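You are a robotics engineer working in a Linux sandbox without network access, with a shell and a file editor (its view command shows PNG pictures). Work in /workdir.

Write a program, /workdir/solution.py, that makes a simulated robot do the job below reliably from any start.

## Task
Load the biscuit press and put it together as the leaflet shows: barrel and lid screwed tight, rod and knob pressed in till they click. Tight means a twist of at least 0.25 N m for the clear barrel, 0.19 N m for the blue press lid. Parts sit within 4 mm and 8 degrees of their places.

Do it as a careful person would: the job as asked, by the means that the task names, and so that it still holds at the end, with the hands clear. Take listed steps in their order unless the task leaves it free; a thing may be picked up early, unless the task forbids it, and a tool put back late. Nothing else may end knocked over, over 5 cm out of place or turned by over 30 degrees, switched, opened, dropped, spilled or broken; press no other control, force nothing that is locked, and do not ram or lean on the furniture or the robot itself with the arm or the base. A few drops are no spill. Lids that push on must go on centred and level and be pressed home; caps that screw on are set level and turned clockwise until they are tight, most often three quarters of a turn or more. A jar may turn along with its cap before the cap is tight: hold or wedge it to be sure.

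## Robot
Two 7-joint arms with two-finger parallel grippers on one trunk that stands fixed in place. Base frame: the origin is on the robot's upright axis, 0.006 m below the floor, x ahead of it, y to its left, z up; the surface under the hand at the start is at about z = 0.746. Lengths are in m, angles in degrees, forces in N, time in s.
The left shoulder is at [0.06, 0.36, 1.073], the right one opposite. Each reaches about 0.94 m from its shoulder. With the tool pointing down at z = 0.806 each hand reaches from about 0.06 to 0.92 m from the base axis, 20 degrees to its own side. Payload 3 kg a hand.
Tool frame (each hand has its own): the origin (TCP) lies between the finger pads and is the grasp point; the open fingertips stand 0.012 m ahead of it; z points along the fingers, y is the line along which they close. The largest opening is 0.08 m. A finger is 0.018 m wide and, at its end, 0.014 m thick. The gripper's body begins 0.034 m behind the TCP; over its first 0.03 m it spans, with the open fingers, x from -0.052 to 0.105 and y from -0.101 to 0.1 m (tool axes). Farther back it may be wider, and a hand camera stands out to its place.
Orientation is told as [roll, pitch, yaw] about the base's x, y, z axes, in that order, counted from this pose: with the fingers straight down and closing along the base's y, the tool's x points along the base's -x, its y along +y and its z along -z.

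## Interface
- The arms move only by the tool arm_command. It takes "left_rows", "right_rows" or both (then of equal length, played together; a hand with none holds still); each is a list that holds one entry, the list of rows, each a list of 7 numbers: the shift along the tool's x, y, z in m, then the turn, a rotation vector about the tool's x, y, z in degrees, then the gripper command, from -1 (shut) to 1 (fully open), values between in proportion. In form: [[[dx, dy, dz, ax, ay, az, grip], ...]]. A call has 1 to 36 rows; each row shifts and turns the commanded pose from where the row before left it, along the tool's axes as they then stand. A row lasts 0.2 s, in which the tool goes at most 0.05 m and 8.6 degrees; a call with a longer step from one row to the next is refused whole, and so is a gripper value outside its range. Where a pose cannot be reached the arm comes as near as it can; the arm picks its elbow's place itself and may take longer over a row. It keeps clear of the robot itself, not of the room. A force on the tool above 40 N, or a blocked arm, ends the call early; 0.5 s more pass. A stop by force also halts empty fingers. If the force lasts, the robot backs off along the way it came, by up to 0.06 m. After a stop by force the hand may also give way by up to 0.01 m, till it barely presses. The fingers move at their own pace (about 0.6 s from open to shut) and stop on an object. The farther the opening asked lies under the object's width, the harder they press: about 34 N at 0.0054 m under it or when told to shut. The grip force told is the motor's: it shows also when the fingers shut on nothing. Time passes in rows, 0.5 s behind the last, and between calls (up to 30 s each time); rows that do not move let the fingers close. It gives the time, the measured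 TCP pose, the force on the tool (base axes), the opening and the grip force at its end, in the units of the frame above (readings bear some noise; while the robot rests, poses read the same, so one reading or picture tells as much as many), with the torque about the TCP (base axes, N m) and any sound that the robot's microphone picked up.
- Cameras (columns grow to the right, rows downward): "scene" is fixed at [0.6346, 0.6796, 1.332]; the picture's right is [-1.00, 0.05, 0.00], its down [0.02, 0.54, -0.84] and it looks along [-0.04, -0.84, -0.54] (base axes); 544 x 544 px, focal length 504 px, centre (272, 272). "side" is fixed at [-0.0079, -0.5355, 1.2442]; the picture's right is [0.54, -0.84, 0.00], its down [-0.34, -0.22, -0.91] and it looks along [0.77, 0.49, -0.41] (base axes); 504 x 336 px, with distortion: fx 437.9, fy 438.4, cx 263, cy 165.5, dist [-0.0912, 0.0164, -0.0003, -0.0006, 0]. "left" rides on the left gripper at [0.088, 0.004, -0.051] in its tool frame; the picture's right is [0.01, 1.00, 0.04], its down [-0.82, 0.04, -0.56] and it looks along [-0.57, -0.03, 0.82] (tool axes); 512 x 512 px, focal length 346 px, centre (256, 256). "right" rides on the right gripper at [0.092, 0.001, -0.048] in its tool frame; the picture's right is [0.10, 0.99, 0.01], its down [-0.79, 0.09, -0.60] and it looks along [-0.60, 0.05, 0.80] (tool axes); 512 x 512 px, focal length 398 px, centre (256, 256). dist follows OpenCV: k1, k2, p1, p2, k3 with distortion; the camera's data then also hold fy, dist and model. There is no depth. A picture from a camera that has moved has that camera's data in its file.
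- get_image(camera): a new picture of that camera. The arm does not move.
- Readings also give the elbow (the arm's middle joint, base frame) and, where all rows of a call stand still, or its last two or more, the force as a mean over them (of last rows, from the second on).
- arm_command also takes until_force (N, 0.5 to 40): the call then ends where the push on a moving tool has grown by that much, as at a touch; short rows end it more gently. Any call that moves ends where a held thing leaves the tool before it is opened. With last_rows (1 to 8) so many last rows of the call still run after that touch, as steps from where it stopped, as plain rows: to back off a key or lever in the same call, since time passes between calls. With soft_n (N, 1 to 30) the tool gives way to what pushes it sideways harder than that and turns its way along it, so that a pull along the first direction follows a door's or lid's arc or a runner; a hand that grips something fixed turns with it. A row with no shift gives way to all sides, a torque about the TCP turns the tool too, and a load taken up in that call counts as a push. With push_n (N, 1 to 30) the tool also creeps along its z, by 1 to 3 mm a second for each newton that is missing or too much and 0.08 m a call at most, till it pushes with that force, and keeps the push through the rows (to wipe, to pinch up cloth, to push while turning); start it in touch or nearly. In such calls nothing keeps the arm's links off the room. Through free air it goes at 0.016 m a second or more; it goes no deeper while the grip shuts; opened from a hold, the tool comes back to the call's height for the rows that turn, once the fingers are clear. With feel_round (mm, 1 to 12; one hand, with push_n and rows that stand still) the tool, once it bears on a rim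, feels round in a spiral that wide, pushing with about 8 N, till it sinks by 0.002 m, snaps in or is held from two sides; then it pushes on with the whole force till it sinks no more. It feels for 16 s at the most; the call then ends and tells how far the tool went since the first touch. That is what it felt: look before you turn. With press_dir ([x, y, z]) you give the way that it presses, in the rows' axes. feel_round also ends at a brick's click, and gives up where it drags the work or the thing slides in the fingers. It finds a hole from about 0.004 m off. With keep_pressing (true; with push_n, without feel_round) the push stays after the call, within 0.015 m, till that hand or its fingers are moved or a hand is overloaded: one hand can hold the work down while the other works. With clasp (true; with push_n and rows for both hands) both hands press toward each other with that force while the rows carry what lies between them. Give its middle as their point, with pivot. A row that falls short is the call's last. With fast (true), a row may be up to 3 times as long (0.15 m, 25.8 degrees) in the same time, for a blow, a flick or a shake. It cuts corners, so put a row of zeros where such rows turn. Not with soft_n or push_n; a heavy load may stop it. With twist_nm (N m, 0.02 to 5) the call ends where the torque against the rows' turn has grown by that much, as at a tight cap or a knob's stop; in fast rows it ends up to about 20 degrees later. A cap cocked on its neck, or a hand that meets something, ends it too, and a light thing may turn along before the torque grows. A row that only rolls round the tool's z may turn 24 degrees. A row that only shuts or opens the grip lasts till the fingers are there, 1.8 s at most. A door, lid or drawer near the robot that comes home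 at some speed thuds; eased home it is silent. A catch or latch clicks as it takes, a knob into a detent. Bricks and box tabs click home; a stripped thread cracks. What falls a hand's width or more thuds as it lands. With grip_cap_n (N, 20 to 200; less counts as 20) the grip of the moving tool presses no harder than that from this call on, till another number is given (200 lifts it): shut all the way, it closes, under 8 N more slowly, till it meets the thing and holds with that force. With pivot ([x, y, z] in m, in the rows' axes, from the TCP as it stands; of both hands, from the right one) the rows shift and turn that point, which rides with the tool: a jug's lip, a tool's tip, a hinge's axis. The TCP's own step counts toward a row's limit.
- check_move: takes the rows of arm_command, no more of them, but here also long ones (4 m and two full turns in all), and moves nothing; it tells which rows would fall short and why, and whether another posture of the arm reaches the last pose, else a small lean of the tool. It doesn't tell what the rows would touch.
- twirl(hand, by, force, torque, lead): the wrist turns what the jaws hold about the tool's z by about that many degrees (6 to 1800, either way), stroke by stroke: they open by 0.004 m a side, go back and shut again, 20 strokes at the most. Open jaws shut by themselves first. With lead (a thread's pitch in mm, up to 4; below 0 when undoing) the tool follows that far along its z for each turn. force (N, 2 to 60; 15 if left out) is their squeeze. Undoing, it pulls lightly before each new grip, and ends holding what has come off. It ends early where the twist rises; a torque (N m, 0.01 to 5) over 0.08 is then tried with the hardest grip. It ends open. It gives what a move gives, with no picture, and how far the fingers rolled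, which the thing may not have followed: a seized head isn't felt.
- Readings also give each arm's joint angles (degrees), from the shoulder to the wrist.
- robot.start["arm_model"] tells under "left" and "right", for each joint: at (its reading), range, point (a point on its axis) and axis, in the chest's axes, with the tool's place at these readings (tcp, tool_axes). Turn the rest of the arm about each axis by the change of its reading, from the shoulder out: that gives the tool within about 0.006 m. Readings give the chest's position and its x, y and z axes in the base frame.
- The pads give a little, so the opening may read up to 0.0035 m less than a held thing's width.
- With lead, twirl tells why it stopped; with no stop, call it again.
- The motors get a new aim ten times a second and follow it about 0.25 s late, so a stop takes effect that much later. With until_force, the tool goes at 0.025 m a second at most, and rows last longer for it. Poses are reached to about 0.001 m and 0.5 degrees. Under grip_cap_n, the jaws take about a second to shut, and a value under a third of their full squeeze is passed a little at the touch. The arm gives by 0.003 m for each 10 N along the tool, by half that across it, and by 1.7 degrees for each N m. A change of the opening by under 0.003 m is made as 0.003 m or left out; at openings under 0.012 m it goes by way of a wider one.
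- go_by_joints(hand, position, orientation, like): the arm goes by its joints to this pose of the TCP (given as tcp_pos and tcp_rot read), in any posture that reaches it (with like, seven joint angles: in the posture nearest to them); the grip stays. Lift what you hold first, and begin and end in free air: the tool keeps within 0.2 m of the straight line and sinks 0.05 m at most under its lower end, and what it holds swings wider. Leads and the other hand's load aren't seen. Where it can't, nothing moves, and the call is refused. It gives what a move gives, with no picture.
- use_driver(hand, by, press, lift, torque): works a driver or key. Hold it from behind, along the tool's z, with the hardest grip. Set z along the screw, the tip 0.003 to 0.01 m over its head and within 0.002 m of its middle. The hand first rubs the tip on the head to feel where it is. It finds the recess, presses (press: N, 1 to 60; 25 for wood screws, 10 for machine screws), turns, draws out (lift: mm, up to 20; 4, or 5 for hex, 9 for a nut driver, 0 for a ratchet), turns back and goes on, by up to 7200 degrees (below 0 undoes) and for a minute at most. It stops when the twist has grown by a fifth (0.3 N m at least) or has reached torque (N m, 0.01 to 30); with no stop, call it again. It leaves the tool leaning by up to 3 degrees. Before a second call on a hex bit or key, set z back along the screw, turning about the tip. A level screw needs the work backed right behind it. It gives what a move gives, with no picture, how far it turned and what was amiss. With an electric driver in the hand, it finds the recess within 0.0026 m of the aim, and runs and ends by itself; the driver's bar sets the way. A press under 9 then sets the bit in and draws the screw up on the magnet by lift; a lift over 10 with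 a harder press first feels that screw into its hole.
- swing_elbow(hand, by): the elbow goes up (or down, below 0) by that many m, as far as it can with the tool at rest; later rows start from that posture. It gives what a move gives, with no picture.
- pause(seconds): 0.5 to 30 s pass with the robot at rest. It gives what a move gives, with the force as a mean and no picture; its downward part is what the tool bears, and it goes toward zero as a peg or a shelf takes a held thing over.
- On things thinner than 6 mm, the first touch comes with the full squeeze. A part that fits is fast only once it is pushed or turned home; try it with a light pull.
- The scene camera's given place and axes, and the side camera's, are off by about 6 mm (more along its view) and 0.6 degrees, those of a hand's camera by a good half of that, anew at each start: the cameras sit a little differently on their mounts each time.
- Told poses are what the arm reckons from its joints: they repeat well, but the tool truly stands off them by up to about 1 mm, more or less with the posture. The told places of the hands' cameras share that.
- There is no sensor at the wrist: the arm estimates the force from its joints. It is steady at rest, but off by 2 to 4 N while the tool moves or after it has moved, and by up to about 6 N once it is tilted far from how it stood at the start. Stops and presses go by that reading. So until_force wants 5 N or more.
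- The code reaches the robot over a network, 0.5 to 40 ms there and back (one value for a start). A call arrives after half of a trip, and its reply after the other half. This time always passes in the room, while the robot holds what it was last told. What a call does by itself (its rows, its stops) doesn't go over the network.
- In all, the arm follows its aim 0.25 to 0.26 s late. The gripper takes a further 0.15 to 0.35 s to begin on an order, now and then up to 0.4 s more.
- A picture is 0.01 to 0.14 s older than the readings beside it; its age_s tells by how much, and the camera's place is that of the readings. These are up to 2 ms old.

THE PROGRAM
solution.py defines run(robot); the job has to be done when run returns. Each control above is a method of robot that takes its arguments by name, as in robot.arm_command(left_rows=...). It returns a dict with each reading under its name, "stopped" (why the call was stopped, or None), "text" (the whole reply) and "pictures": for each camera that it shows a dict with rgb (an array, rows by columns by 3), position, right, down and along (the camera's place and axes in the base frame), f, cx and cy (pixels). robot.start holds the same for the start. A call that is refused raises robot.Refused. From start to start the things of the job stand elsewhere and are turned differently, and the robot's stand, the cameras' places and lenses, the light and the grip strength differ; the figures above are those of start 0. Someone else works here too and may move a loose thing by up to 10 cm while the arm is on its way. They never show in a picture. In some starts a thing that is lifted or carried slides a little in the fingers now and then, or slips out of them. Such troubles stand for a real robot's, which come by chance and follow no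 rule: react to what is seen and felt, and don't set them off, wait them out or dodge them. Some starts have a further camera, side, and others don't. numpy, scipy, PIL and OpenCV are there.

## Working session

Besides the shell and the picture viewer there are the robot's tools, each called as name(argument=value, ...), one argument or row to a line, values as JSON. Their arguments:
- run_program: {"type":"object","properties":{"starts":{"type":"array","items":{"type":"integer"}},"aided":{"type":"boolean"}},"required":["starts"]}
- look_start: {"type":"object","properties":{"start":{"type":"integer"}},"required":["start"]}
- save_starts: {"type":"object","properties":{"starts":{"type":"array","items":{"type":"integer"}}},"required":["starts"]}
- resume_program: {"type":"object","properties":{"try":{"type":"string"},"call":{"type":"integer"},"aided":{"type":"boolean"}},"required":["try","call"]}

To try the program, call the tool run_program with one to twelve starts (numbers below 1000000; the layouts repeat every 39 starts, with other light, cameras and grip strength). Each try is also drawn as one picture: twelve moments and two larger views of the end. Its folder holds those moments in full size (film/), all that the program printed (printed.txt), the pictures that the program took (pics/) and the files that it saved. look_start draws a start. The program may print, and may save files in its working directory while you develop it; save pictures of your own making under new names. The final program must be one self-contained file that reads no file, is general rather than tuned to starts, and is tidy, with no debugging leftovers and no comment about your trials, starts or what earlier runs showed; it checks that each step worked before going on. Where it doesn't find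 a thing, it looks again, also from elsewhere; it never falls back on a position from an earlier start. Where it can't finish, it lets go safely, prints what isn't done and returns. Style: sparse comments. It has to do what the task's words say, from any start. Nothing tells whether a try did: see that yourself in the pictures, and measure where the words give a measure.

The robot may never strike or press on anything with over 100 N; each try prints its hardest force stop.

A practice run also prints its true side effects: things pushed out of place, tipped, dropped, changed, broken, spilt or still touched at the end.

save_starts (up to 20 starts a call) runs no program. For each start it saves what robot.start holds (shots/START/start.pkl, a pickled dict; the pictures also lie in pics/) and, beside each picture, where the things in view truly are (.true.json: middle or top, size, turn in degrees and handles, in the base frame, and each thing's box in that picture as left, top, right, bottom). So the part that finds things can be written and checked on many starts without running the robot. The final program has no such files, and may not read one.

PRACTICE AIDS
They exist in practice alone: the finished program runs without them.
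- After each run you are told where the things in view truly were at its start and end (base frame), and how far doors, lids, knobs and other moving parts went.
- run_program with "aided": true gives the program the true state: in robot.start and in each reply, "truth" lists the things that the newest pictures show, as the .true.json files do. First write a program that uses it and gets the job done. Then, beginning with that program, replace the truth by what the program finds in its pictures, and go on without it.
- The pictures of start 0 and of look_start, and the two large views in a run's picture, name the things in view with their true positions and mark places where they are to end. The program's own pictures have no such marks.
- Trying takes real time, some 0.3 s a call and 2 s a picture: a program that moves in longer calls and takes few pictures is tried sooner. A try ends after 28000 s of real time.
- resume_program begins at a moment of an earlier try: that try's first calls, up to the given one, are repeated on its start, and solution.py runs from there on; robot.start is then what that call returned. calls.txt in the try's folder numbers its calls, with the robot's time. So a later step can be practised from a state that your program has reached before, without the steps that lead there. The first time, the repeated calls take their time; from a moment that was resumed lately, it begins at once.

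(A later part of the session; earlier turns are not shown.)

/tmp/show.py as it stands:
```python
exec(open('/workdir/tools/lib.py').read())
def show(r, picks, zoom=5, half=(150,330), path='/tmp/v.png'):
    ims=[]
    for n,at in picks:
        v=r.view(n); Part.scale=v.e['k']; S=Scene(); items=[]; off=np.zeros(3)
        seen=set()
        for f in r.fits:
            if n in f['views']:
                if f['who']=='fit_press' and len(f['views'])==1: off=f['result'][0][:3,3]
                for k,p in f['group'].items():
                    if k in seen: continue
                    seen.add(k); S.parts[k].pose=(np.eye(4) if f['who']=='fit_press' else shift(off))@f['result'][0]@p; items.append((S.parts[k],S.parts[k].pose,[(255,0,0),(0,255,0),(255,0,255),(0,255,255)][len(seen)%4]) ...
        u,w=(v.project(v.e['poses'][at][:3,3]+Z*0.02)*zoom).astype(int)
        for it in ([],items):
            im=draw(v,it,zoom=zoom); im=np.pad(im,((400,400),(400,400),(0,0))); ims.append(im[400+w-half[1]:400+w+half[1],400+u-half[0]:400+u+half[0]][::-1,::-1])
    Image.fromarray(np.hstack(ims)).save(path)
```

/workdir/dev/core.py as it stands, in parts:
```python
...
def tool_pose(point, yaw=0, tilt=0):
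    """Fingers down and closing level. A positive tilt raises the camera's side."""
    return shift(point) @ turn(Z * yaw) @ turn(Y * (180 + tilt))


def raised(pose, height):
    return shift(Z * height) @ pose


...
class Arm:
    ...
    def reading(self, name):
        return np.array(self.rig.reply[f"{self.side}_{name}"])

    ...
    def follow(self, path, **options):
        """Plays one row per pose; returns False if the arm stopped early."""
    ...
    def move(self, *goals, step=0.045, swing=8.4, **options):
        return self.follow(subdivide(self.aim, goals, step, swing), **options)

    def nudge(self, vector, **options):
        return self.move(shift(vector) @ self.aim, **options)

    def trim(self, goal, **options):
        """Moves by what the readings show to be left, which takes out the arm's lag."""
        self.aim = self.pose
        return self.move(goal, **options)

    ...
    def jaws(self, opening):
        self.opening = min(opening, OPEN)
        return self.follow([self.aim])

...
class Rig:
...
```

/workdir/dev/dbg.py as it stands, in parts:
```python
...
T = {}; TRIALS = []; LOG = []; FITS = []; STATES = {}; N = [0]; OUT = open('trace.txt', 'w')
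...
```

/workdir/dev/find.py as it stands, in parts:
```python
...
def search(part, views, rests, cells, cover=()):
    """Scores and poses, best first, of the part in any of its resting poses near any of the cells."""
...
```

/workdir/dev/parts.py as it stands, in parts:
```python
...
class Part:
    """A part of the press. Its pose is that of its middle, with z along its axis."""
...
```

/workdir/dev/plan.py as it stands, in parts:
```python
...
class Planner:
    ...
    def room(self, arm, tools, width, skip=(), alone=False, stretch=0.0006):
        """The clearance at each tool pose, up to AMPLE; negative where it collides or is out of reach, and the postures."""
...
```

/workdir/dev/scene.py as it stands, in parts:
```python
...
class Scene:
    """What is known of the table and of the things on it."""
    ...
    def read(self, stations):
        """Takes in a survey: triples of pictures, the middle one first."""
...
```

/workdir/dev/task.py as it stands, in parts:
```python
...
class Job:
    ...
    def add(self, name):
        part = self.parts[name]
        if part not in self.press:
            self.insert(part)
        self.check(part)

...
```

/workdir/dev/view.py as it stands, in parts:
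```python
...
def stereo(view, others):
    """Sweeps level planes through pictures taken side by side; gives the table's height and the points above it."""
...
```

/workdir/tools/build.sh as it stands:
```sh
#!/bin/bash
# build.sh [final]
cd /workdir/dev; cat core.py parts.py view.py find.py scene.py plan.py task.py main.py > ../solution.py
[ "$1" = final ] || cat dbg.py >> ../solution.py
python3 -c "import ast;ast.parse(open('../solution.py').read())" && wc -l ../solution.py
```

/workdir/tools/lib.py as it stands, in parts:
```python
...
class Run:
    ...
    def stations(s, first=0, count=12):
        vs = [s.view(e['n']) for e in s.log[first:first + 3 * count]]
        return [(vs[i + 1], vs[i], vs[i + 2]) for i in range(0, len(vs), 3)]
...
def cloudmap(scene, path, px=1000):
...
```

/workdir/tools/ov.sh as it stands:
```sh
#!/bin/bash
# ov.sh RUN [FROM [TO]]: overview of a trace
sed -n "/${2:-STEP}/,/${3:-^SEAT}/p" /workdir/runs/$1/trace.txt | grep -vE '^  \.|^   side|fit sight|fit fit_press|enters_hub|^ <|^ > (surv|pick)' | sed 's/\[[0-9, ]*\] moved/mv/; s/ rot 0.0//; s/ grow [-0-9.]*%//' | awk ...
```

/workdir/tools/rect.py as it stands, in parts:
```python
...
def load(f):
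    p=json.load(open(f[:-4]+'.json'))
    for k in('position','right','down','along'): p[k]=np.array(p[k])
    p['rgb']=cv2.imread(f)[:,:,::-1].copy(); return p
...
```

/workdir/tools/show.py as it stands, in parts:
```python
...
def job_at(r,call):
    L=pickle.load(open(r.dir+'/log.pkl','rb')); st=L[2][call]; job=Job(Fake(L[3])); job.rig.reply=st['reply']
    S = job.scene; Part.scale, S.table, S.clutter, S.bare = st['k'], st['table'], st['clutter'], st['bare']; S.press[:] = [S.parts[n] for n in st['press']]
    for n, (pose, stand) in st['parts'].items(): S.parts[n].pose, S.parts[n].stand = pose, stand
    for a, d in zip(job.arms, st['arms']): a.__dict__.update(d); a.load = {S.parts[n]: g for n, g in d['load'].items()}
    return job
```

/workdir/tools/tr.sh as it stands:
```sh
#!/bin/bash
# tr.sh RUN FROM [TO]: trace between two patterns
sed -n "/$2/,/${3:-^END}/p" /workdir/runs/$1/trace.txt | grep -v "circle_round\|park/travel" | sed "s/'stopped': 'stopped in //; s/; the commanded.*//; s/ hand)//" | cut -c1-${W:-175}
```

```bash
cd /workdir && sed -n '/ \. 558 /,/ \. 575 /p' runs/044_start147/trace.txt | awk '{print $2,$3,$9,$14,$15,$16,$(NF-1),$NF}' | tr '\n' ';'; echo; grep -E ' \. 591 ' runs/044_start147/trace.txt | cut -c100-420; echo; tools/tr.sh 044_start143 'survey 462' 'STEP 651' | grep -v 'survey/travel' | cut -c1-150 | head -20;  tools/tr.sh 044_start143 'STEP 651' 'survey' | cut -c1-150 | head -40
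```

```text
558 grip/jaws 799.3] [1 -1 -0] 38.8 0.1;559 grip/jaws 799.9] [0 -0 0] commanded p'};560 pick/grip 799.8] [0 -0 -0] 32.7 0.1;561 pick/grip 799.8] [0 -0 -0] 32.7 0.1;562 pick/grip 799.8] [0 -0 -0] 32.7 0.8;563 pick/grip 799.8] [0 -0 -0] 32.7 0.5;564 grip/jaws 799.8] [1 -0 -0] 35.5 0.0;565 grip/jaws 800.0] [1 0 -1] 28.5 19.1;566 pick/grip 800.3] [0 0 1] commanded p'};567 pick/grip 800.3] [1 0 -1] 29.6 0.4;568 pick/grip 800.3] [1 0 -1] 29.6 0.7;569 pick/grip 800.3] [1 0 -1] 29.6 0.4;570 grip/jaws 800.3] [1 -0 -1] 33.6 0.1;571 grip/jaws 800.9] [1 0 -1] 25.6 20.4;572 pick/grip 801.2] [0 1 1] commanded p'};573 pick/grip 801.1] [0 0 -2] 27.2 1.3;574 pick/grip 801.8] [0 -0 1] 23.0 12.9;575 pick/grip 800.8] [2 0 -1] 26.8 0.8;
{'right hand out of reach, approached as f': 'row 2 (row 2: the arm would meet the other arm; short by 0.012 m and 6.0 degrees)'} [103 29 -84 133 68 63 -125]

 > survey 462
   presence foot 0.55/2 dough 0.00/349 piston 0.69/4 rod 0.29/5 lid 0.76/3 collar 0.67/4 handle 0.62/5 knob 0.58/7
   spot dough [543 278 772] z1.0 0 score 0.61 rival 0.32 err [-3 3 1] tilt 0
   press err [-0.1 2.3 0.1] score 0.54
STEP 534 load the dough
 > pick 534 dough   
  . 535 go/travel l 18 831 [535.9 272.5 857.3] [10 0 -60] F [-1 1 1] Tz 0.19 0.14 w 79.8 0.0  
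  fit locate dough [537, 540] moved [9.8 -2.5 -0.4] rot 3.1 err [16.0 5.2 67.2] tilt 0 grow 0.1% score 0.06 0.03
 < pick 540 TROUBLE the dough is not where it was seen
FAILED 540 load the dough Trouble('the dough is not where it was seen') ['add', 'insert', 'take', 'pick', 'locate']
 > survey 541
   presence foot 0.54/2 dough 0.11/10 piston 0.69/4 rod 0.31/5 lid 0.75/3 collar 0.69/4 handle 0.60/5 knob 0.66/7
   spot dough [545 275 772] z1.0 0 score 0.68 rival 0.32 err [-1 0 1] tilt 0
   press err [-0.1 2.3 0.1] score 0.54
STEP 651 load the dough
STEP 651 load the dough
 > pick 651 dough   
  . 652 go/travel l 12 931 [569.4 317.1 867.1] [-40 0 -30] F [-0 2 -1] Tz 0.27 0.17 w 79.8 0.1  
  fit locate dough [654, 657] moved [0.3 -0.4 -0.7] rot 0.0 err [-0.1 0.3 -0.2] tilt 0 grow 0.2% score 0.77 0.79
  . 658 go/travel l 2 936 [547.1 276.6 834.8] [0 40 60] F [-0 1 -0] Tz 0.24 0.18 w 51.8 0.1  
  . 659 reach/trim l 8 938 [547.4 277.2 797.3] [0 40 60] F [-1 0 -1] Tz 0.3 0.19 w 51.8 0.0  
  . 660 grip/jaws l 1 939 [547.2 277.1 797.2] [-0 40 60] F [-0 0 -2] Tz 0.23 0.18 w 38.8 0.0  
  . 661 grip/jaws l 1 940 [547.3 277.1 797.3] [-0 40 60] F [-1 -0 -2] Tz 0.21 0.18 w 32.9 4.7  
  . 662 pick/grip l 4 941 [547.4 277.2 797.5] [-0 40 60] F [-1 0 -1] Tz 0.24 0.18 w 27.3 13.3 !! {row 1 (left: the held thing left the tool
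  . 663 pick/grip l 4 942 [547.3 277.2 797.4] [-0 40 60] F [-1 0 -2] Tz 0.24 0.19 w 33.0 1.5  
  . 664 pick/grip l 4 943 [547.4 277.1 797.4] [-0 40 60] F [-1 0 -2] Tz 0.22 0.2 w 33.0 1.9  
  . 665 pick/grip l 4 945 [547.4 277.1 797.4] [-0 40 60] F [-0 0 -1] Tz 0.22 0.18 w 33.0 1.5  
  . 666 pick/nudge l 3 946 [547.1 277.4 828.2] [-0 40 60] F [0 1 -1] Tz 0.12 0.19 w 32.5 0.0  
  . 667 go/travel l 35 983 [411.8 -27.7 935.5] [-0 40 165] F [-0 1 -1] Tz 0.01 0.18 w 32.5 0.0  
  . 668 go/travel r 20 988 [502.2 -84.8 942.1] [0 -26 145] F [1 -3 -1] Tz 0.15 0.03 w 79.8 0.0  
  . 671 go/travel r 6 991 [450.3 -127.4 941.3] [0 -26 108] F [2 -4 -1] Tz 0.15 0.03 w 79.8 0.1  
  . 674 go/travel r 6 994 [399.3 -162.4 956.4] [-0 -26 82] F [1 -4 -1] Tz 0.17 0.01 w 79.8 0.1  
  fit fit_press foot [670, 673, 676] moved [-0.4 -2.1 0.0] rot 0.0 err [-0.5 0.3 0.1] tilt 0  score 0.66 0.67
   side 670 [0.0 -0.3 -0.4] 0.64
   side 673 [0.0 -0.3 -0.2] 0.61
   side 676 [-0.0 -0.3 -0.6] 0.61
  fit refined barrel [670, 673, 676] moved [0.3 0.3 0.1] rot 0.0 err [-0.3 0.2 0.2] tilt 0  score 0.63 0.63
  fit sight dough [670, 673, 676] moved [-1.1 -1.6 0.4] rot -0.7 err [47.0 327.2 -123.0] tilt 0  score 0.08 0.01
FAILED 678 load the dough Trouble('the dough is not to be seen in the fingers') ['add', 'insert', 'present', 'sight', 'sight']
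 > survey 680
```

```bash
cd /workdir; cat > /tmp/dg.py <<'EOF'
import glob,re
for f in sorted(glob.glob('/workdir/runs/*/trace.txt')):
    L=open(f).read().split('\n'); k=[l.split()[4] for l in L if l.startswith('END')]
    on=False; out=[]
    for l in L:
        if l.startswith(' > pick') : on='dough' in l; out=[]
        if on and l.startswith('  .') and ('grip' in l.split()[2] or 'nudge' in l.split()[2]):
            m=re.search(r' w ([\d.]+) ([\d.]+)',l); 
            out.append(('|' if 'jaws' in l else '^' if 'nudge' in l else '')+(m[1]+':' if 'jaws' in l or 'nudge' in l or '!!' in l else '')+m[2]+('!' if '!!' in l else ''))
            if 'nudge' in l: print(f.split('/')[3].replace('_start','/'),'%.1f'%(39*float(k[0])) if k else '',re.findall(r'\[[^\]]*\]',l)[1].split()[1],*out[:14]); on=False
EOF
python3 /tmp/dg.py | cut -c1-150 | tail -45
```

```text
031/121 39.7 -0 |42.9:0.1 |36.6:1.7 2.1 1.2 |28.1:12.0! 1.9 0.7 |25.4:13.9! 1.9 1.8 ^30.0:1.6
031/137 39.8 0 |42.9:0.1 |36.5:1.9 2.4 1.6 ^36.5:1.8!
031/138 36.9 0 |40.0:0.0 |33.8:1.8 1.7 2.3 ^33.8:2.5
032/140 36.2 0 |39.0:0.1 |31.7:3.0! 2.3 2.9 ^31.7:2.9
033/140 36.3 0 |39.0:0.1 |31.8:2.7! 2.6 2.6 ^31.8:2.3
033/141 40.9 -0 |43.9:0.0 |37.4:1.5! 1.5 1.2 |34.3:3.9 4.5 4.3 ^34.3:3.6
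034/138 37.5 0 |39.8:0.1 |34.3:1.5 33.8:1.1! 2.2 ^33.8:1.0
042/142 36.3 0 |39.1:0.1 |32.0:0.2 0.2 0.3 |29.2:0.5 0.5 0.6 |25.4:2.2! 2.6 2.8 ^25.2:2.4
042/143 36.5 -0 |39.1:0.0 |32.3:2.7! 2.1 2.4 ^32.3:2.7
043/139 38.1 -20 |40.8:0.0 |34.2:1.8 34.2:1.6! 1.9 1.6 1.7 ^34.2:1.6
043/142 36.2 0 |39.1:0.0 |32.8:2.2 1.5 2.3 2.1 1.7 ^32.6:2.0
044/138 37.3 0 |39.8:0.0 |33.0:8.4 33.8:0.0! 0.8 0.1 10.1 |37.4:0.1 |30.9:0.9! 2.5 1.9 1.9 2.0 ^31.2:1.7
044/143 36.4 40 |39.1:0.0 |32.9:2.9 2.1 2.0 1.9 1.8 ^32.8:1.7
044/143 36.4 40 |38.8:0.0 |32.9:4.7 27.3:13.3! 1.5 1.9 1.5 ^32.5:0.0
044/147 36.3 -0 |38.8:0.1 |27.2:10.7! 0.1 0.1 0.8 0.5 |35.5:0.0 |28.5:19.1 24.9:11.5! 0.4 0.7 0.4 |33.6:0.1 |25.6:20.4
044/147 36.3 0 |39.0:0.1 |32.3:3.0 32.1:2.4! 2.2 2.7 1.9 ^32.1:2.0
044/148 39.4 -0 |42.0:0.1 |35.8:1.6 2.2 1.7 1.6 2.1 ^35.5:1.3
044/149 42.0 0 |44.0:0.1 |38.4:2.0 1.0 1.7 1.4 1.9 ^38.6:2.0
```

```bash
cd /workdir && cat dev/core.py > solution.py && cat >> solution.py <<'EOF'

def run(robot):
    rig = Rig(robot)
    t = next(t for t in robot.start['truth'] if 'dough' in t['name'])
    c = np.array(t['centre']); w0 = t['size'][0]; top = c + Z * t['size'][2] / 2
    arm = rig.arms[0 if c[1] > 0 else 1]
    out = open('trace.txt', 'w')
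    yaw = -60
    arm.move(tool_pose(top + Z * 0.12, yaw)); arm.jaws(w0 + 0.016); arm.trim(tool_pose(top - Z * 0.0105, yaw), step=0.02); arm.trim(tool_pose(top - Z * 0.0105, yaw))
    w = w0
    V = [(0.3, 3.0, 0), (3, 3.0, 0), (8, 3.0, 0), (3, 2.3, 0), (3, 3.0, 1), (3, 4.0, 0)]
    for i in range(48):
        gap, comp, mode = V[i % len(V)]
        arm.jaws(w + 0.012); arm.jaws(w + gap / 1000)
        log = []
        arm.opening = w - comp / 1000
        if mode: arm.follow([raised(arm.aim, -0.0003), raised(arm.aim, -0.0006), raised(arm.aim, -0.0003), arm.aim])
        else: arm.follow([arm.aim])
        log.append((arm.width, float(arm.reading('finger_force')), bool(rig.reply['stopped'])))
        for _ in range(3):
            arm.follow([arm.aim] * 2); log.append((arm.width, float(arm.reading('finger_force')), bool(rig.reply['stopped'])))
        kick = max(f for _, f, _ in log) > 6 or min(x for x, _, _ in log) < arm.opening - 0.0015
        held = None
        if not kick:
            base = arm.aim; arm.move(raised(base, 0.015), step=0.005); arm.follow([arm.aim]); held = float(arm.reading('finger_force'))
            arm.move(base, step=0.005)
        print(gap, comp, mode, int(kick), held, '%.1f' % (1e3 * w), *['%.1f:%.1f%s' % (1e3 * x, f, '!' * s) for x, f, s in log], file=out, flush=True)
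        arm.jaws(w0 + 0.012)
        if kick:
            yaw += 45
            if yaw > 80: break
        arm.trim(tool_pose(top - Z * 0.0105, yaw))
    arm.nudge(Z * 0.1)
EOF
```

```text
(no output)
```

run_program(
  starts=[147,143,138,142],
  aided=true,
)

```text
start 147: the program ran to its end; ended at 196 s after 190 calls; force stops 0; side effects: none; picture: runs/045_start147/film.png
truly, at the start (base frame, m): press foot middle [0.715, -0.257, 0.747], turned -127.0 degrees; star disc middle [0.703, 0.106, 0.765], turned 83.0 degrees; chilled dough log middle [0.788, 0.074, 0.772], turned 91.0 degrees; white piston middle [0.553, -0.28, 0.748], turned -158.0 degrees; red dosing collar middle [0.554, -0.133, 0.743], turned -77.0 degrees; black cross handle middle [0.84, -0.169, 0.743], turned 68.0 degrees; clear barrel middle [0.798, -0.007, 0.757], turned 167.0 degrees; piston rod middle [0.684, 0.045, 0.782], turned -162.0 degrees; blue press lid middle [0.791, -0.415, 0.747], turned 64.0 degrees; blue end knob middle [0.773, -0.211, 0.744], turned 99.0 degrees; red lollipop middle [0.8, 0.196, 0.772], turned -92.0 degrees; biscuit fence middle [0.745, 0.217, 0.758], turned -92.0 degrees; parts holder middle [0.696, 0.08, 0.75], turned -109.0 degrees; biscuit chimney middle [0.667, 0.315, 0.754], turned -83.0 degrees; biscuit tree middle [0.802, 0.263, 0.773], turned -92.0 degrees; biscuit fence middle [0.748, 0.309, 0.758], turned -92.0 degrees
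truly, at the end (base frame, m): press foot middle [0.715, -0.257, 0.747], turned -127.0 degrees; star disc middle [0.703, 0.106, 0.765], turned 83.0 degrees; chilled dough log middle [0.788, 0.075, 0.772], turned 85.0 degrees; white piston middle [0.553, -0.28, 0.748], turned -158.0 degrees; red dosing collar middle [0.554, -0.133, 0.743], turned -77.0 degrees; black cross handle middle [0.84, -0.169, 0.743], turned 68.0 degrees; clear barrel middle [0.798, -0.007, 0.757], turned 167.0 degrees; piston rod middle [0.684, 0.045, 0.782], turned -162.0 degrees; blue press lid middle [0.791, -0.415, 0.747], turned 64.0 degrees; blue end knob middle [0.773, -0.211, 0.744], turned 99.0 degrees; red lollipop middle [0.8, 0.196, 0.772], turned -92.0 degrees; parts holder middle [0.696, 0.08, 0.75], turned -109.0 degrees; biscuit fence middle [0.745, 0.217, 0.758], turned -92.0 degrees; biscuit tree middle [0.802, 0.263, 0.773], turned -92.0 degrees; biscuit rack middle [0.775, 0.262, 0.743], turned -92.0 degrees; biscuit fence middle [0.748, 0.309, 0.758], turned -92.0 degrees

start 143: the program ran to its end; ended at 185 s after 190 calls; force stops 0; side effects: none; picture: runs/045_start143/film.png
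truly, at the start (base frame, m): press foot middle [0.681, 0.048, 0.746], turned 25.0 degrees; star disc middle [0.571, 0.071, 0.764], turned -129.0 degrees; chilled dough log middle [0.557, 0.29, 0.771], turned -86.0 degrees; white piston middle [0.535, -0.177, 0.747], turned -54.0 degrees; red dosing collar middle [0.772, -0.028, 0.743], turned -59.0 degrees; black cross handle middle [0.721, -0.096, 0.742], turned 162.0 degrees; clear barrel middle [0.813, 0.095, 0.757], turned 22.0 degrees; piston rod middle [0.541, 0.01, 0.781], turned -3.0 degrees; blue press lid middle [0.654, -0.304, 0.746], turned -55.0 degrees; blue end knob middle [0.691, 0.204, 0.743], turned 36.0 degrees; parts holder middle [0.559, 0.043, 0.749], turned -118.0 degrees; biscuit chimney middle [0.654, 0.398, 0.753], turned -49.0 degrees; biscuit fence middle [0.771, 0.281, 0.759], turned -88.0 degrees; red lollipop middle [0.831, 0.262, 0.774], turned -88.0 degrees; biscuit fence middle [0.768, 0.38, 0.759], turned -88.0 degrees; biscuit rack middle [0.799, 0.331, 0.743], turned -88.0 degrees
truly, at the end (base frame, m): press foot middle [0.681, 0.048, 0.746], turned 25.0 degrees; star disc middle [0.571, 0.071, 0.764], turned -129.0 degrees; chilled dough log middle [0.557, 0.29, 0.771], turned -94.0 degrees; white piston middle [0.535, -0.177, 0.747], turned -54.0 degrees; red dosing collar middle [0.772, -0.028, 0.743], turned -59.0 degrees; black cross handle middle [0.721, -0.096, 0.742], turned 162.0 degrees; clear barrel middle [0.813, 0.095, 0.757], turned 22.0 degrees; piston rod middle [0.541, 0.01, 0.781], turned -3.0 degrees; blue press lid middle [0.654, -0.304, 0.746], turned -55.0 degrees; blue end knob middle [0.691, 0.204, 0.743], turned 36.0 degrees; biscuit chimney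 middle [0.654, 0.398, 0.753], turned -49.0 degrees; biscuit fence middle [0.771, 0.281, 0.759], turned -88.0 degrees; biscuit fence middle [0.768, 0.38, 0.759], turned -88.0 degrees; biscuit rack middle [0.799, 0.331, 0.743], turned -88.0 degrees; parts holder middle [0.559, 0.043, 0.749], turned -118.0 degrees; red lollipop middle [0.831, 0.262, 0.774], turned -88.0 degrees

start 138: the program ran to its end; ended at 284 s after 278 calls; force stops 0; side effects: none; picture: runs/045_start138/film.png
truly, at the start (base frame, m): press foot middle [0.816, -0.078, 0.746], turned 21.0 degrees; star disc middle [0.583, -0.031, 0.765], turned -74.0 degrees; chilled dough log middle [0.749, -0.008, 0.772], turned -40.0 degrees; white piston middle [0.69, -0.486, 0.747], turned -96.0 degrees; red dosing collar middle [0.62, -0.334, 0.743], turned 111.0 degrees; black cross handle middle [0.483, -0.388, 0.742], turned -98.0 degrees; clear barrel middle [0.693, -0.22, 0.757], turned 16.0 degrees; piston rod middle [0.556, -0.098, 0.782], turned -169.0 degrees; blue press lid middle [0.528, -0.452, 0.746], turned -6.0 degrees; blue end knob middle [0.587, -0.255, 0.743], turned -39.0 degrees; parts holder middle [0.569, -0.062, 0.749], turned -110.0 degrees; biscuit fence middle [0.778, 0.086, 0.757], turned -83.0 degrees; biscuit fence middle [0.767, 0.179, 0.757], turned -83.0 degrees; biscuit chimney middle [0.704, 0.298, 0.752], turned -106.0 degrees; red lollipop middle [0.836, 0.074, 0.771], turned -83.0 degrees; biscuit rack middle [0.801, 0.136, 0.742], turned -83.0 degrees
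truly, at the end (base frame, m): press foot middle [0.816, -0.078, 0.746], turned 21.0 degrees; star disc middle [0.583, -0.031, 0.765], turned -74.0 degrees; chilled dough log middle [0.749, -0.01, 0.772], turned -51.0 degrees; white piston middle [0.69, -0.486, 0.747], turned -96.0 degrees; red dosing collar middle [0.62, -0.334, 0.743], turned 111.0 degrees; black cross handle middle [0.483, -0.388, 0.742], turned -98.0 degrees; clear barrel middle [0.693, -0.22, 0.757], turned 16.0 degrees; piston rod middle [0.556, -0.098, 0.782], turned -169.0 degrees; blue press lid middle [0.528, -0.452, 0.746], turned -6.0 degrees; blue end knob middle [0.587, -0.255, 0.743], turned -39.0 degrees; red lollipop middle [0.836, 0.074, 0.771], turned -83.0 degrees; biscuit fence middle [0.778, 0.086, 0.757], turned -83.0 degrees; biscuit tree middle [0.828, 0.141, 0.772], turned -83.0 degrees; biscuit rack middle [0.801, 0.136, 0.742], turned -83.0 degrees; biscuit fence middle [0.767, 0.179, 0.757], turned -83.0 degrees; parts holder middle [0.569, -0.062, 0.749], turned -110.0 degrees

start 142: the program ran to its end; ended at 450 s after 443 calls; force stops 0; side effects: none; picture: runs/045_start142/film.png
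truly, at the start (base frame, m): press foot middle [0.583, 0.235, 0.754], turned -145.0 degrees; star disc middle [0.546, 0.405, 0.773], turned 99.0 degrees; chilled dough log middle [0.74, 0.384, 0.78], turned -9.0 degrees; white piston middle [0.487, 0.217, 0.756], turned -160.0 degrees; red dosing collar middle [0.711, 0.326, 0.751], turned 127.0 degrees; black cross handle middle [0.725, 0.049, 0.75], turned -153.0 degrees; clear barrel middle [0.778, 0.234, 0.765], turned -137.0 degrees; piston rod middle [0.558, 0.339, 0.789], turned -156.0 degrees; blue press lid middle [0.774, 0.135, 0.755], turned -159.0 degrees; blue end knob middle [0.633, 0.119, 0.751], turned 68.0 degrees; red lollipop middle [0.583, 0.531, 0.78], turned -113.0 degrees; biscuit fence middle [0.539, 0.57, 0.766], turned -113.0 degrees; parts holder middle [0.55, 0.375, 0.757], turned -79.0 degrees; biscuit tree middle [0.609, 0.593, 0.781], turned -113.0 degrees; biscuit rack middle [0.582, 0.602, 0.751], turned -113.0 degrees; biscuit fence middle [0.574, 0.656, 0.766], turned -113.0 degrees
truly, at the end (base frame, m): press foot middle [0.583, 0.235, 0.754], turned -145.0 degrees; star disc middle [0.546, 0.405, 0.773], turned 99.0 degrees; chilled dough log middle [0.74, 0.385, 0.78], turned -5.0 degrees; white piston middle [0.487, 0.217, 0.756], turned -160.0 degrees; red dosing collar middle [0.711, 0.326, 0.751], turned 127.0 degrees; black cross handle middle [0.725, 0.049, 0.75], turned -153.0 degrees; clear barrel middle [0.778, 0.234, 0.765], turned -137.0 degrees; piston rod middle [0.558, 0.339, 0.789], turned -156.0 degrees; blue press lid middle [0.774, 0.135, 0.755], turned -159.0 degrees; blue end knob middle [0.633, 0.119, 0.751], turned 68.0 degrees; red lollipop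 middle [0.583, 0.531, 0.78], turned -113.0 degrees; parts holder middle [0.55, 0.375, 0.757], turned -79.0 degrees; press leaflet middle [0.961, 0.268, 0.885], turned -79.0 degrees; biscuit tree middle [0.609, 0.593, 0.781], turned -113.0 degrees; biscuit fence middle [0.539, 0.57, 0.766], turned -113.0 degrees; biscuit rack middle [0.582, 0.602, 0.751], turned -113.0 degrees
```

```bash
cd /workdir && cat runs/045*/trace.txt | awk '{k=$1" "$2" "$3; n[k]++; c[k]+=$4; if($5!="None"){h[k]=h[k]" "$5}} END{for(k in n) print k, c[k]"/"n[k], h[k]}' | sort; cat runs/045*/trace.txt | awk '$4==1' | cut -c1-90; head -12 runs/045_start147/trace.txt
```

```text
0.3 3.0 0 4/18  1.5 1.7 3.5 1.3 0.1 1.4 3.4 3.3 2.9 1.4 0.1 0.3 0.0 0.1
3 2.3 0 1/17  1.8 2.6 0.4 0.2 3.3 1.1 2.3 0.9 2.1 2.2 0.9 1.3 0.3 0.2 0.0 0.0
3 3.0 0 5/18  1.7 3.4 1.4 3.6 3.7 1.2 1.4 3.3 2.2 0.1 0.2 0.2 0.1
3 3.0 1 2/17  1.5 3.7 1.9 0.6 2.5 3.1 3.2 2.7 2.2 3.0 0.7 0.3 0.2 0.0 0.0
3 4.0 0 3/16  2.3 3.2 3.3 1.9 1.8 1.8 1.3 1.7 1.6 1.5 1.7 2.1 0.6
8 3.0 0 1/17  3.7 3.6 0.8 1.5 3.3 3.2 1.1 3.7 3.3 1.1 1.9 0.1 0.0 1.4 0.6 0.2
8 3.0 0 1 None 37.0 28.3:12.8! 34.1:0.3 34.1:0.4 34.1:0.7
3 3.0 0 1 None 37.0 33.0:14.0 34.1:0.9 34.1:0.6 34.1:0.5
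3 3.0 0 1 None 37.0 32.0:2.7! 33.8:1.8 33.8:1.2 33.8:0.8
3 3.0 0 1 None 37.0 34.3:0.0 34.6:0.4 34.3:0.0 27.3:9.2
0.3 3.0 0 1 None 36.0 31.5:1.3 31.3:1.5 31.3:1.2 31.3:1.3
0.3 3.0 0 1 None 36.0 27.2:9.9 33.5:0.4 33.5:0.5 33.5:0.1
3 3.0 0 1 None 36.0 27.5:11.2! 33.5:0.6 33.1:0.0 33.1:0.1
3 3.0 1 1 None 36.0 31.3:2.4 31.3:2.6 31.3:1.4 31.3:2.6
0.3 3.0 0 1 None 36.0 27.3:12.3! 32.9:0.4 32.9:0.1 32.9:0.9
3 3.0 1 1 None 36.0 27.0:10.5! 33.0:0.0 33.2:0.3 33.2:0.6
3 4.0 0 1 None 36.0 31.5:6.8 32.2:0.0! 32.3:0.3 32.3:0.0
3 4.0 0 1 None 36.0 30.4:2.5 30.2:1.9 30.2:1.6 30.2:1.5
0.3 3.0 0 1 None 36.0 27.7:11.3! 33.1:0.6 33.3:0.1 33.3:0.1
3 3.0 0 1 None 36.0 27.4:9.1! 33.1:0.1 33.1:0.4 33.1:0.8
3 2.3 0 1 None 36.0 28.3:10.0! 34.0:0.7 34.0:0.3 34.0:0.2
3 4.0 0 1 None 36.0 30.2:1.7 33.3:0.1 33.3:0.1 33.3:0.1
0.3 3.0 0 1 None 36.0 27.7:11.3! 33.1:0.6 33.3:0.1 33.3:0.1
3 3.0 0 1 None 36.0 27.4:9.1! 33.1:0.1 33.1:0.4 33.1:0.8
8 3.0 0 0 1.4 36.0 32.7:1.8! 32.7:1.6 32.7:1.5 32.7:1.3
3 2.3 0 1 None 36.0 28.3:10.0! 34.0:0.7 34.0:0.3 34.0:0.2
3 3.0 1 0 0.2 36.0 33.3:0.1 33.4:0.1 33.4:0.1 33.4:0.2
3 4.0 0 0 2.1 36.0 31.5:0.1 31.9:0.7 31.9:0.3 31.9:0.4
0.3 3.0 0 0 0.0 36.0 33.1:0.1 33.1:0.0 33.1:0.1 33.1:0.1
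3 3.0 0 0 0.2 36.0 33.1:0.3 33.1:0.0 33.1:0.0 33.1:0.2
8 3.0 0 0 0.6 36.0 33.1:0.2 33.1:0.1 33.1:0.6 33.1:0.2
3 2.3 0 0 0.0 36.0 34.0:0.0 34.0:0.0 34.0:0.1 34.0:0.0
3 3.0 1 0 0.0 36.0 33.1:0.0 33.1:0.2 33.1:0.0 33.1:0.1
3 4.0 0 0 0.6 36.0 32.3:0.5 32.3:0.6 32.3:0.4 32.3:1.1
```

```bash
cd /workdir && tools/build.sh && tools/tr.sh 044_start146 'sink 488' 'FAILED' | awk '/^  \./{printf "%s %s %s %s %s %s%s;", $2,substr($3,1,3) substr($3,index($3,"/"),3),$7,$8,$9,$16,(/!!/?"!":""); next}{print}' | cut -c1-3000; cat > /tmp/d.py <<'EOF'
exec(open('/workdir/tools/show.py').read())
r=Run('044_start143'); job=job_at(r,462); arm=job.arms[0]
print(job.plan.room(arm,[raised(arm.pose,h) for h in (-.03,0,.02,.04,.08,.15)],arm.width,stretch=.008)[0], job.plan.room(arm,[raised(arm.pose,h) for h in (-.03,0,.02,.04,.08,.15)],arm.width)[1].round())
cloudmap(job.scene,'/tmp/m1.png')
r=Run('044_start147'); job=job_at(r,807); cloudmap(job.scene,'/tmp/m2.png'); print(job.parts['rod'].pose,job.parts['rod'].stand)
a=np.array(Image.open('/tmp/m1.png'))[250:850,250:1000]; b=np.array(Image.open('/tmp/m2.png'))[200:800,400:1150]; Image.fromarray(np.hstack([a,b])).save('/tmp/m.png')
EOF
python3 -W ignore /tmp/d.py; grep 'spot rod' runs/044_start147/trace.txt runs/044_start146/trace.txt; W=150 tools/ov.sh 044_start147 'STEP 1025' 'STEP 1140'
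```

```text
1826 ../solution.py
 > sink 488 left  
489 sin/tr [487.7 -8.3 853.9] 1];490 low/tr [487.7 -8.3 852.2] -2]!;491 low/nu [487.7 -8.6 850.2] 1];492 low/tr [487.6 -8.7 850.1] 0]!;493 low/nu [487.7 -8.8 850.1] 8];494 low/nu [487.6 -8.8 850.1] 0];495 sin/nu [487.3 -8.5 853.8] -4];496 sin/tr [488.4 -9.9 852.5] -4];497 low/tr [488.6 -9.4 850.1] -0]!;498 low/nu [488.3 -9.9 850.1] 7];499 low/nu [488.4 -9.7 850.1] 0];500 sin/nu [488.3 -9.6 854.2] -5];501 sin/tr [487.1 -8.5 852.7] -3];502 low/tr [487.0 -8.7 850.0] -1]!;503 low/nu [487.1 -8.7 850.0] 6];504 low/nu [487.0 -8.7 850.0] -1];505 sin/nu [486.8 -8.5 854.0] -4];506 sin/tr [489.2 -9.4 853.2] -3];507 low/tr [489.1 -9.4 849.9] -0]!;508 low/nu [489.1 -9.4 849.9] 8];509 low/nu [489.1 -9.4 849.9] 0];510 sin/nu [488.6 -9.2 854.2] -6];511 sin/tr [487.7 -7.9 852.4] -2];512 low/tr [487.9 -8.1 850.1] -1]!;513 low/nu [488.0 -8.1 850.1] 6];514 low/nu [487.9 -8.1 850.1] -1];515 sin/nu [487.8 -8.1 854.1] -7];516 sin/tr [487.2 -9.3 852.6] -4];517 low/tr [487.4 -9.7 849.9] -1]!;518 low/nu [487.4 -9.7 849.9] 7];519 low/nu [487.4 -9.7 849.9] -1];520 sin/nu [487.1 -9.4 854.0] -3];521 sin/tr [489.3 -10.0 852.7] -4];522 low/tr [489.1 -10.1 850.0] -1]!;523 low/nu [489.1 -10.1 850.0] 6];524 low/nu [489.0 -9.3 849.9] -3];525 sin/nu [488.7 -9.1 854.0] -5];526 sin/tr [487.5 -8.9 852.8] -3];527 low/tr [487.5 -8.8 850.0] -3]!;528 low/nu [487.6 -8.9 849.9] 7];529 low/nu [487.0 -8.3 850.0] -1];530 sin/nu [486.8 -8.1 854.2] -4];531 sin/tr [489.1 -8.7 852.9] -3];532 low/tr [489.4 -8.3 850.0] -1]!;533 low/nu [489.5 -8.3 849.9] 7];534 low/nu [489.5 -8.3 849.9] -0];535 sin/nu [489.2 -8.2 854.1] -2];536 ins/tr [488.8 -7.8 882.8] -4];537 go//tr [488.0 -8.5 882.0] -3];538 go//tr [576.4 -71.1 853.2] 2];541 go//tr [520.8 -113.5 852.9] -1];544 go//tr [448.6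 -111.7 853.2] 0];  fit fit_press foot [540, 543, 546] moved [-3.9 20.9 0.0] rot 0.0 err [-5.5 21.6 -32.2] tilt 1  score 0.04 0.03
FAILED 546 screw in the barrel Trouble('the press is not where it was') ['fit_barrel', 'add', 'insert', 'present', 'side_views', 'locate_press', 'fit_press']
[ 0.0021  0.0072 -0.0001 -0.0001  0.      0.025 ] [[-11.  29.   8. 125.  47.  50.  34.]
 [ -9.  25.   7. 126.  46.  53.  36.]
 [ -9.  22.   6. 127.  46.  55.  37.]
 [ -8.  19.   5. 127.  45.  57.  39.]
 [ -7.  14.   3. 128.  44.  61.  42.]
 [ -5.   7.   0. 127.  41.  68.  47.]]
[[ 0.9995  0.     -0.0319  0.7226]
 [-0.0319  0.     -0.9995  0.1872]
 [ 0.      1.      0.      0.7412]
 [ 0.      0.      0.      1.    ]] 0
runs/044_start147/trace.txt:   spot rod [730 188 742] z0.0 0 score 0.29 rival 0.27 err [46 143 -40] tilt 0
runs/044_start146/trace.txt:   spot rod [712 228 733] z0.0 0 score 0.23 rival 0.21 err [34 5 -50] tilt 0
STEP 1025 click in the rod
  fit locate rod mv [5.8 1.5 0.7] rot 0.9 err [44.4 143.8 -40.1] tilt 0 score 0.31 0.31
FAILED 1031 click in the rod Trouble('the rod cannot be taken') ['fit_rod', 'add', 'insert', 'take']
   presence foot 0.67/1 rod 0.32/156 lid 0.73/1 collar 0.73/5 handle 0.59/1 knob 0.68/3
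   press err [1.3 -0.2 0.4] score 0.35
STEP 1140 click in the rod
```

View /tmp/m.png

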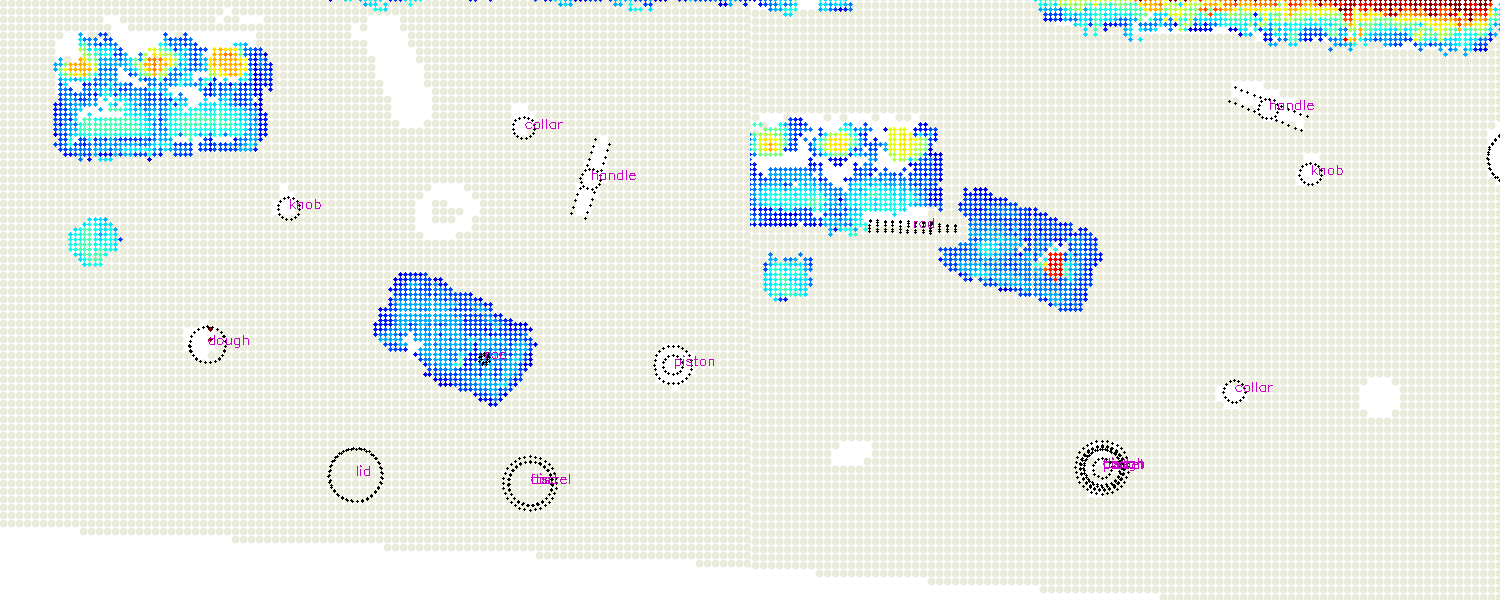

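```bash
cd /workdir && cat > /tmp/sv.py <<'EOF'
exec(open('/workdir/tools/show.py').read())
import copy
seen=set(); names=[]
for d in sorted(glob.glob('/workdir/runs/0[2-9]*'),reverse=True):
    s=d.split('start')[1]
    if s in seen or not os.path.exists(d+'/log.pkl'): continue
    try: r=Run(os.path.basename(d))
    except Exception: continue
    if len(r.log)<36 or r.log[0]['n']>10 or len(r.log[35]['T'])<10: continue
    seen.add(s); names.append(os.path.basename(d))
os.makedirs('/workdir/cache',exist_ok=True)
for n in names[int(sys.argv[1])::2]:
    if os.path.exists(f'/workdir/cache/{n}.pkl'): continue
    r=Run(n); st=r.stations()
    pickle.dump([stereo(s[0],s[1:]) for s in st],open(f'/workdir/cache/{n}.pkl','wb'))
EOF
cat > tools/sv.py <<'EOF'
"""First surveys of logged runs, with cached stereo: sv.py PART[,PART] [half]"""
exec(open('/workdir/tools/show.py').read())
want=sys.argv[1].split(','); files=sorted(glob.glob('/workdir/cache/*.pkl'))
if len(sys.argv)>2: files=files[int(sys.argv[2])::2] if len(sys.argv[2])==1 else [f for f in files if sys.argv[2] in f]
_spot=Scene.spot
def spot(s,part,views,lost=()):
    ok=_spot(s,part,views,lost); t=T[part.name]; c=np.array(t['centre'])
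    good=max([x[0] for x in s.found if x[2] is not None and np.linalg.norm(x[2][:3,3]-c)<0.012],default=0); bad=max([x[0] for x in s.found if x[2] is not None and np.linalg.norm(x[2][:3,3]-c)>0.025],default=0)
    wrong=not ok or np.linalg.norm(part.centre-c)>0.012
    if part.name in want or wrong: out.append('%s%s %.2f/%.2f'%('WRONG '*int(wrong),part.name,good,bad))
    return ok
Scene.spot=spot
for f in files:
    n=os.path.basename(f)[:-4]; r=Run(n); scans=iter(pickle.load(open(f,'rb'))); stereo=lambda *a: next(scans); Part.scale=1.0; T=r.log[35]['T']; out=[]
    S=Scene(); S.read(r.stations()); high=S.clutter[(S.clutter[:,2]>0.09)]
    lone=sum(cKDTree(high).query_ball_point(high,0.04,return_length=True)<25) if len(high) else 0
    print(n,*out,'looks %.2f'%S.looks[S.parts['rod']],'lone',lone,flush=True)
EOF
(python3 -W ignore /tmp/sv.py 0 & python3 -W ignore /tmp/sv.py 1; wait) 2>&1 | tail -3; ls cache | wc -l; (timeout 400 python3 -W ignore tools/sv.py rod,barrel 0 > /tmp/a.txt 2>&1 & timeout 400 python3 -W ignore tools/sv.py rod,barrel 1 > /tmp/b.txt 2>&1; wait); cat /tmp/a.txt /tmp/b.txt | sort | cut -c1-120
```

```text
14
028_start133 rod 0.28/0.14 barrel 0.42/0.26 looks 0.29 lone 12
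031_start124 rod 0.25/0.16 barrel 0.47/0.30 looks 0.33 lone 3
031_start137 rod 0.25/0.15 barrel 0.44/0.32 looks 0.34 lone 2
032_start121 rod 0.38/0.15 WRONG barrel 0.35/0.35 looks 0.34 lone 5
033_start140 rod 0.23/0.18 barrel 0.38/0.26 looks 0.28 lone 4
033_start141 rod 0.26/0.21 barrel 0.39/0.30 looks 0.31 lone 14
043_start139 rod 0.29/0.15 barrel 0.37/0.25 looks 0.31 lone 4
043_start142 rod 0.32/0.19 barrel 0.42/0.23 looks 0.35 lone 0
044_start138 rod 0.24/0.20 barrel 0.40/0.30 looks 0.32 lone 26
044_start143 rod 0.26/0.17 barrel 0.38/0.27 looks 0.30 lone 22
044_start146 WRONG rod 0.21/0.23 barrel 0.49/0.30 looks 0.17 lone 5
044_start147 WRONG rod 0.20/0.29 barrel 0.35/0.33 looks 0.31 lone 22
044_start148 rod 0.34/0.17 barrel 0.48/0.26 looks 0.36 lone 1
044_start149 rod 0.38/0.16 barrel 0.37/0.25 looks 0.37 lone 4
```

```bash
cd /workdir && ls runs/026_start117 runs/027_start130 runs/029_start13 runs/019_start0 | tr '\n' ' '; ls runs/026_start117/pics | wc -l;  ls runs/026_start117/pics | sed -n '8,14p' | tr '\n' ' '; cat > /tmp/q.py <<'EOF'
import pickle,glob
for d in sorted(glob.glob('/workdir/runs/02[679]*/log.pkl'))+sorted(glob.glob('/workdir/runs/03[48]*/log.pkl')):
    L=pickle.load(open(d,'rb')); l=L[0]
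    try: print(d.split('/')[3][:3]+d.split('start')[1][:3],len(l),l[0]['n'],len(l[min(35,len(l)-1)]['T']),end='; ')
    except Exception as e: print(d,repr(e)[:40])
EOF
python3 /tmp/q.py; cat tools/tab.py | head -20
```

```text
runs/019_start0: calls.txt film film.png pics printed.txt solution.py survey.pkl  runs/026_start117: calls.txt film film.png pics printed.txt solution.py survey.pkl  runs/027_start130: calls.txt film film.png pics printed.txt solution.py survey.pkl  runs/029_start13: calls.txt exp.txt film film.png pics printed.txt solution.py 26
000_side.png 003_left.json 003_left.png 006_left.json 006_left.png 008_left.json 008_left.png 034138 145 4 10; 034139 151 4 10; 034142 99 4 10; 034143 101 4 10; import json,glob,pickle,numpy as np
def truth(s):
    d={}
    for f in glob.glob(f'shots/{s}/pics/*.true.json'):
        for t in json.load(open(f))['things']: d.setdefault(t['name'],t)
    return d
if __name__=='__main__':
    al={}
    for s in range(39):
        d=truth(s)
        for n,t in d.items(): al.setdefault(n,[]).append((s,t))
    for n,l in al.items():
        print('==',n,len(l))
        for s,t in l: print(s,t['centre'],t['size'],t['yaw'],t['tilt'],t['foot_top_z'],{k:v for k,v in t.items() if k not in('name','centre','size','yaw','tilt','foot_top_z','box')} or '')
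```

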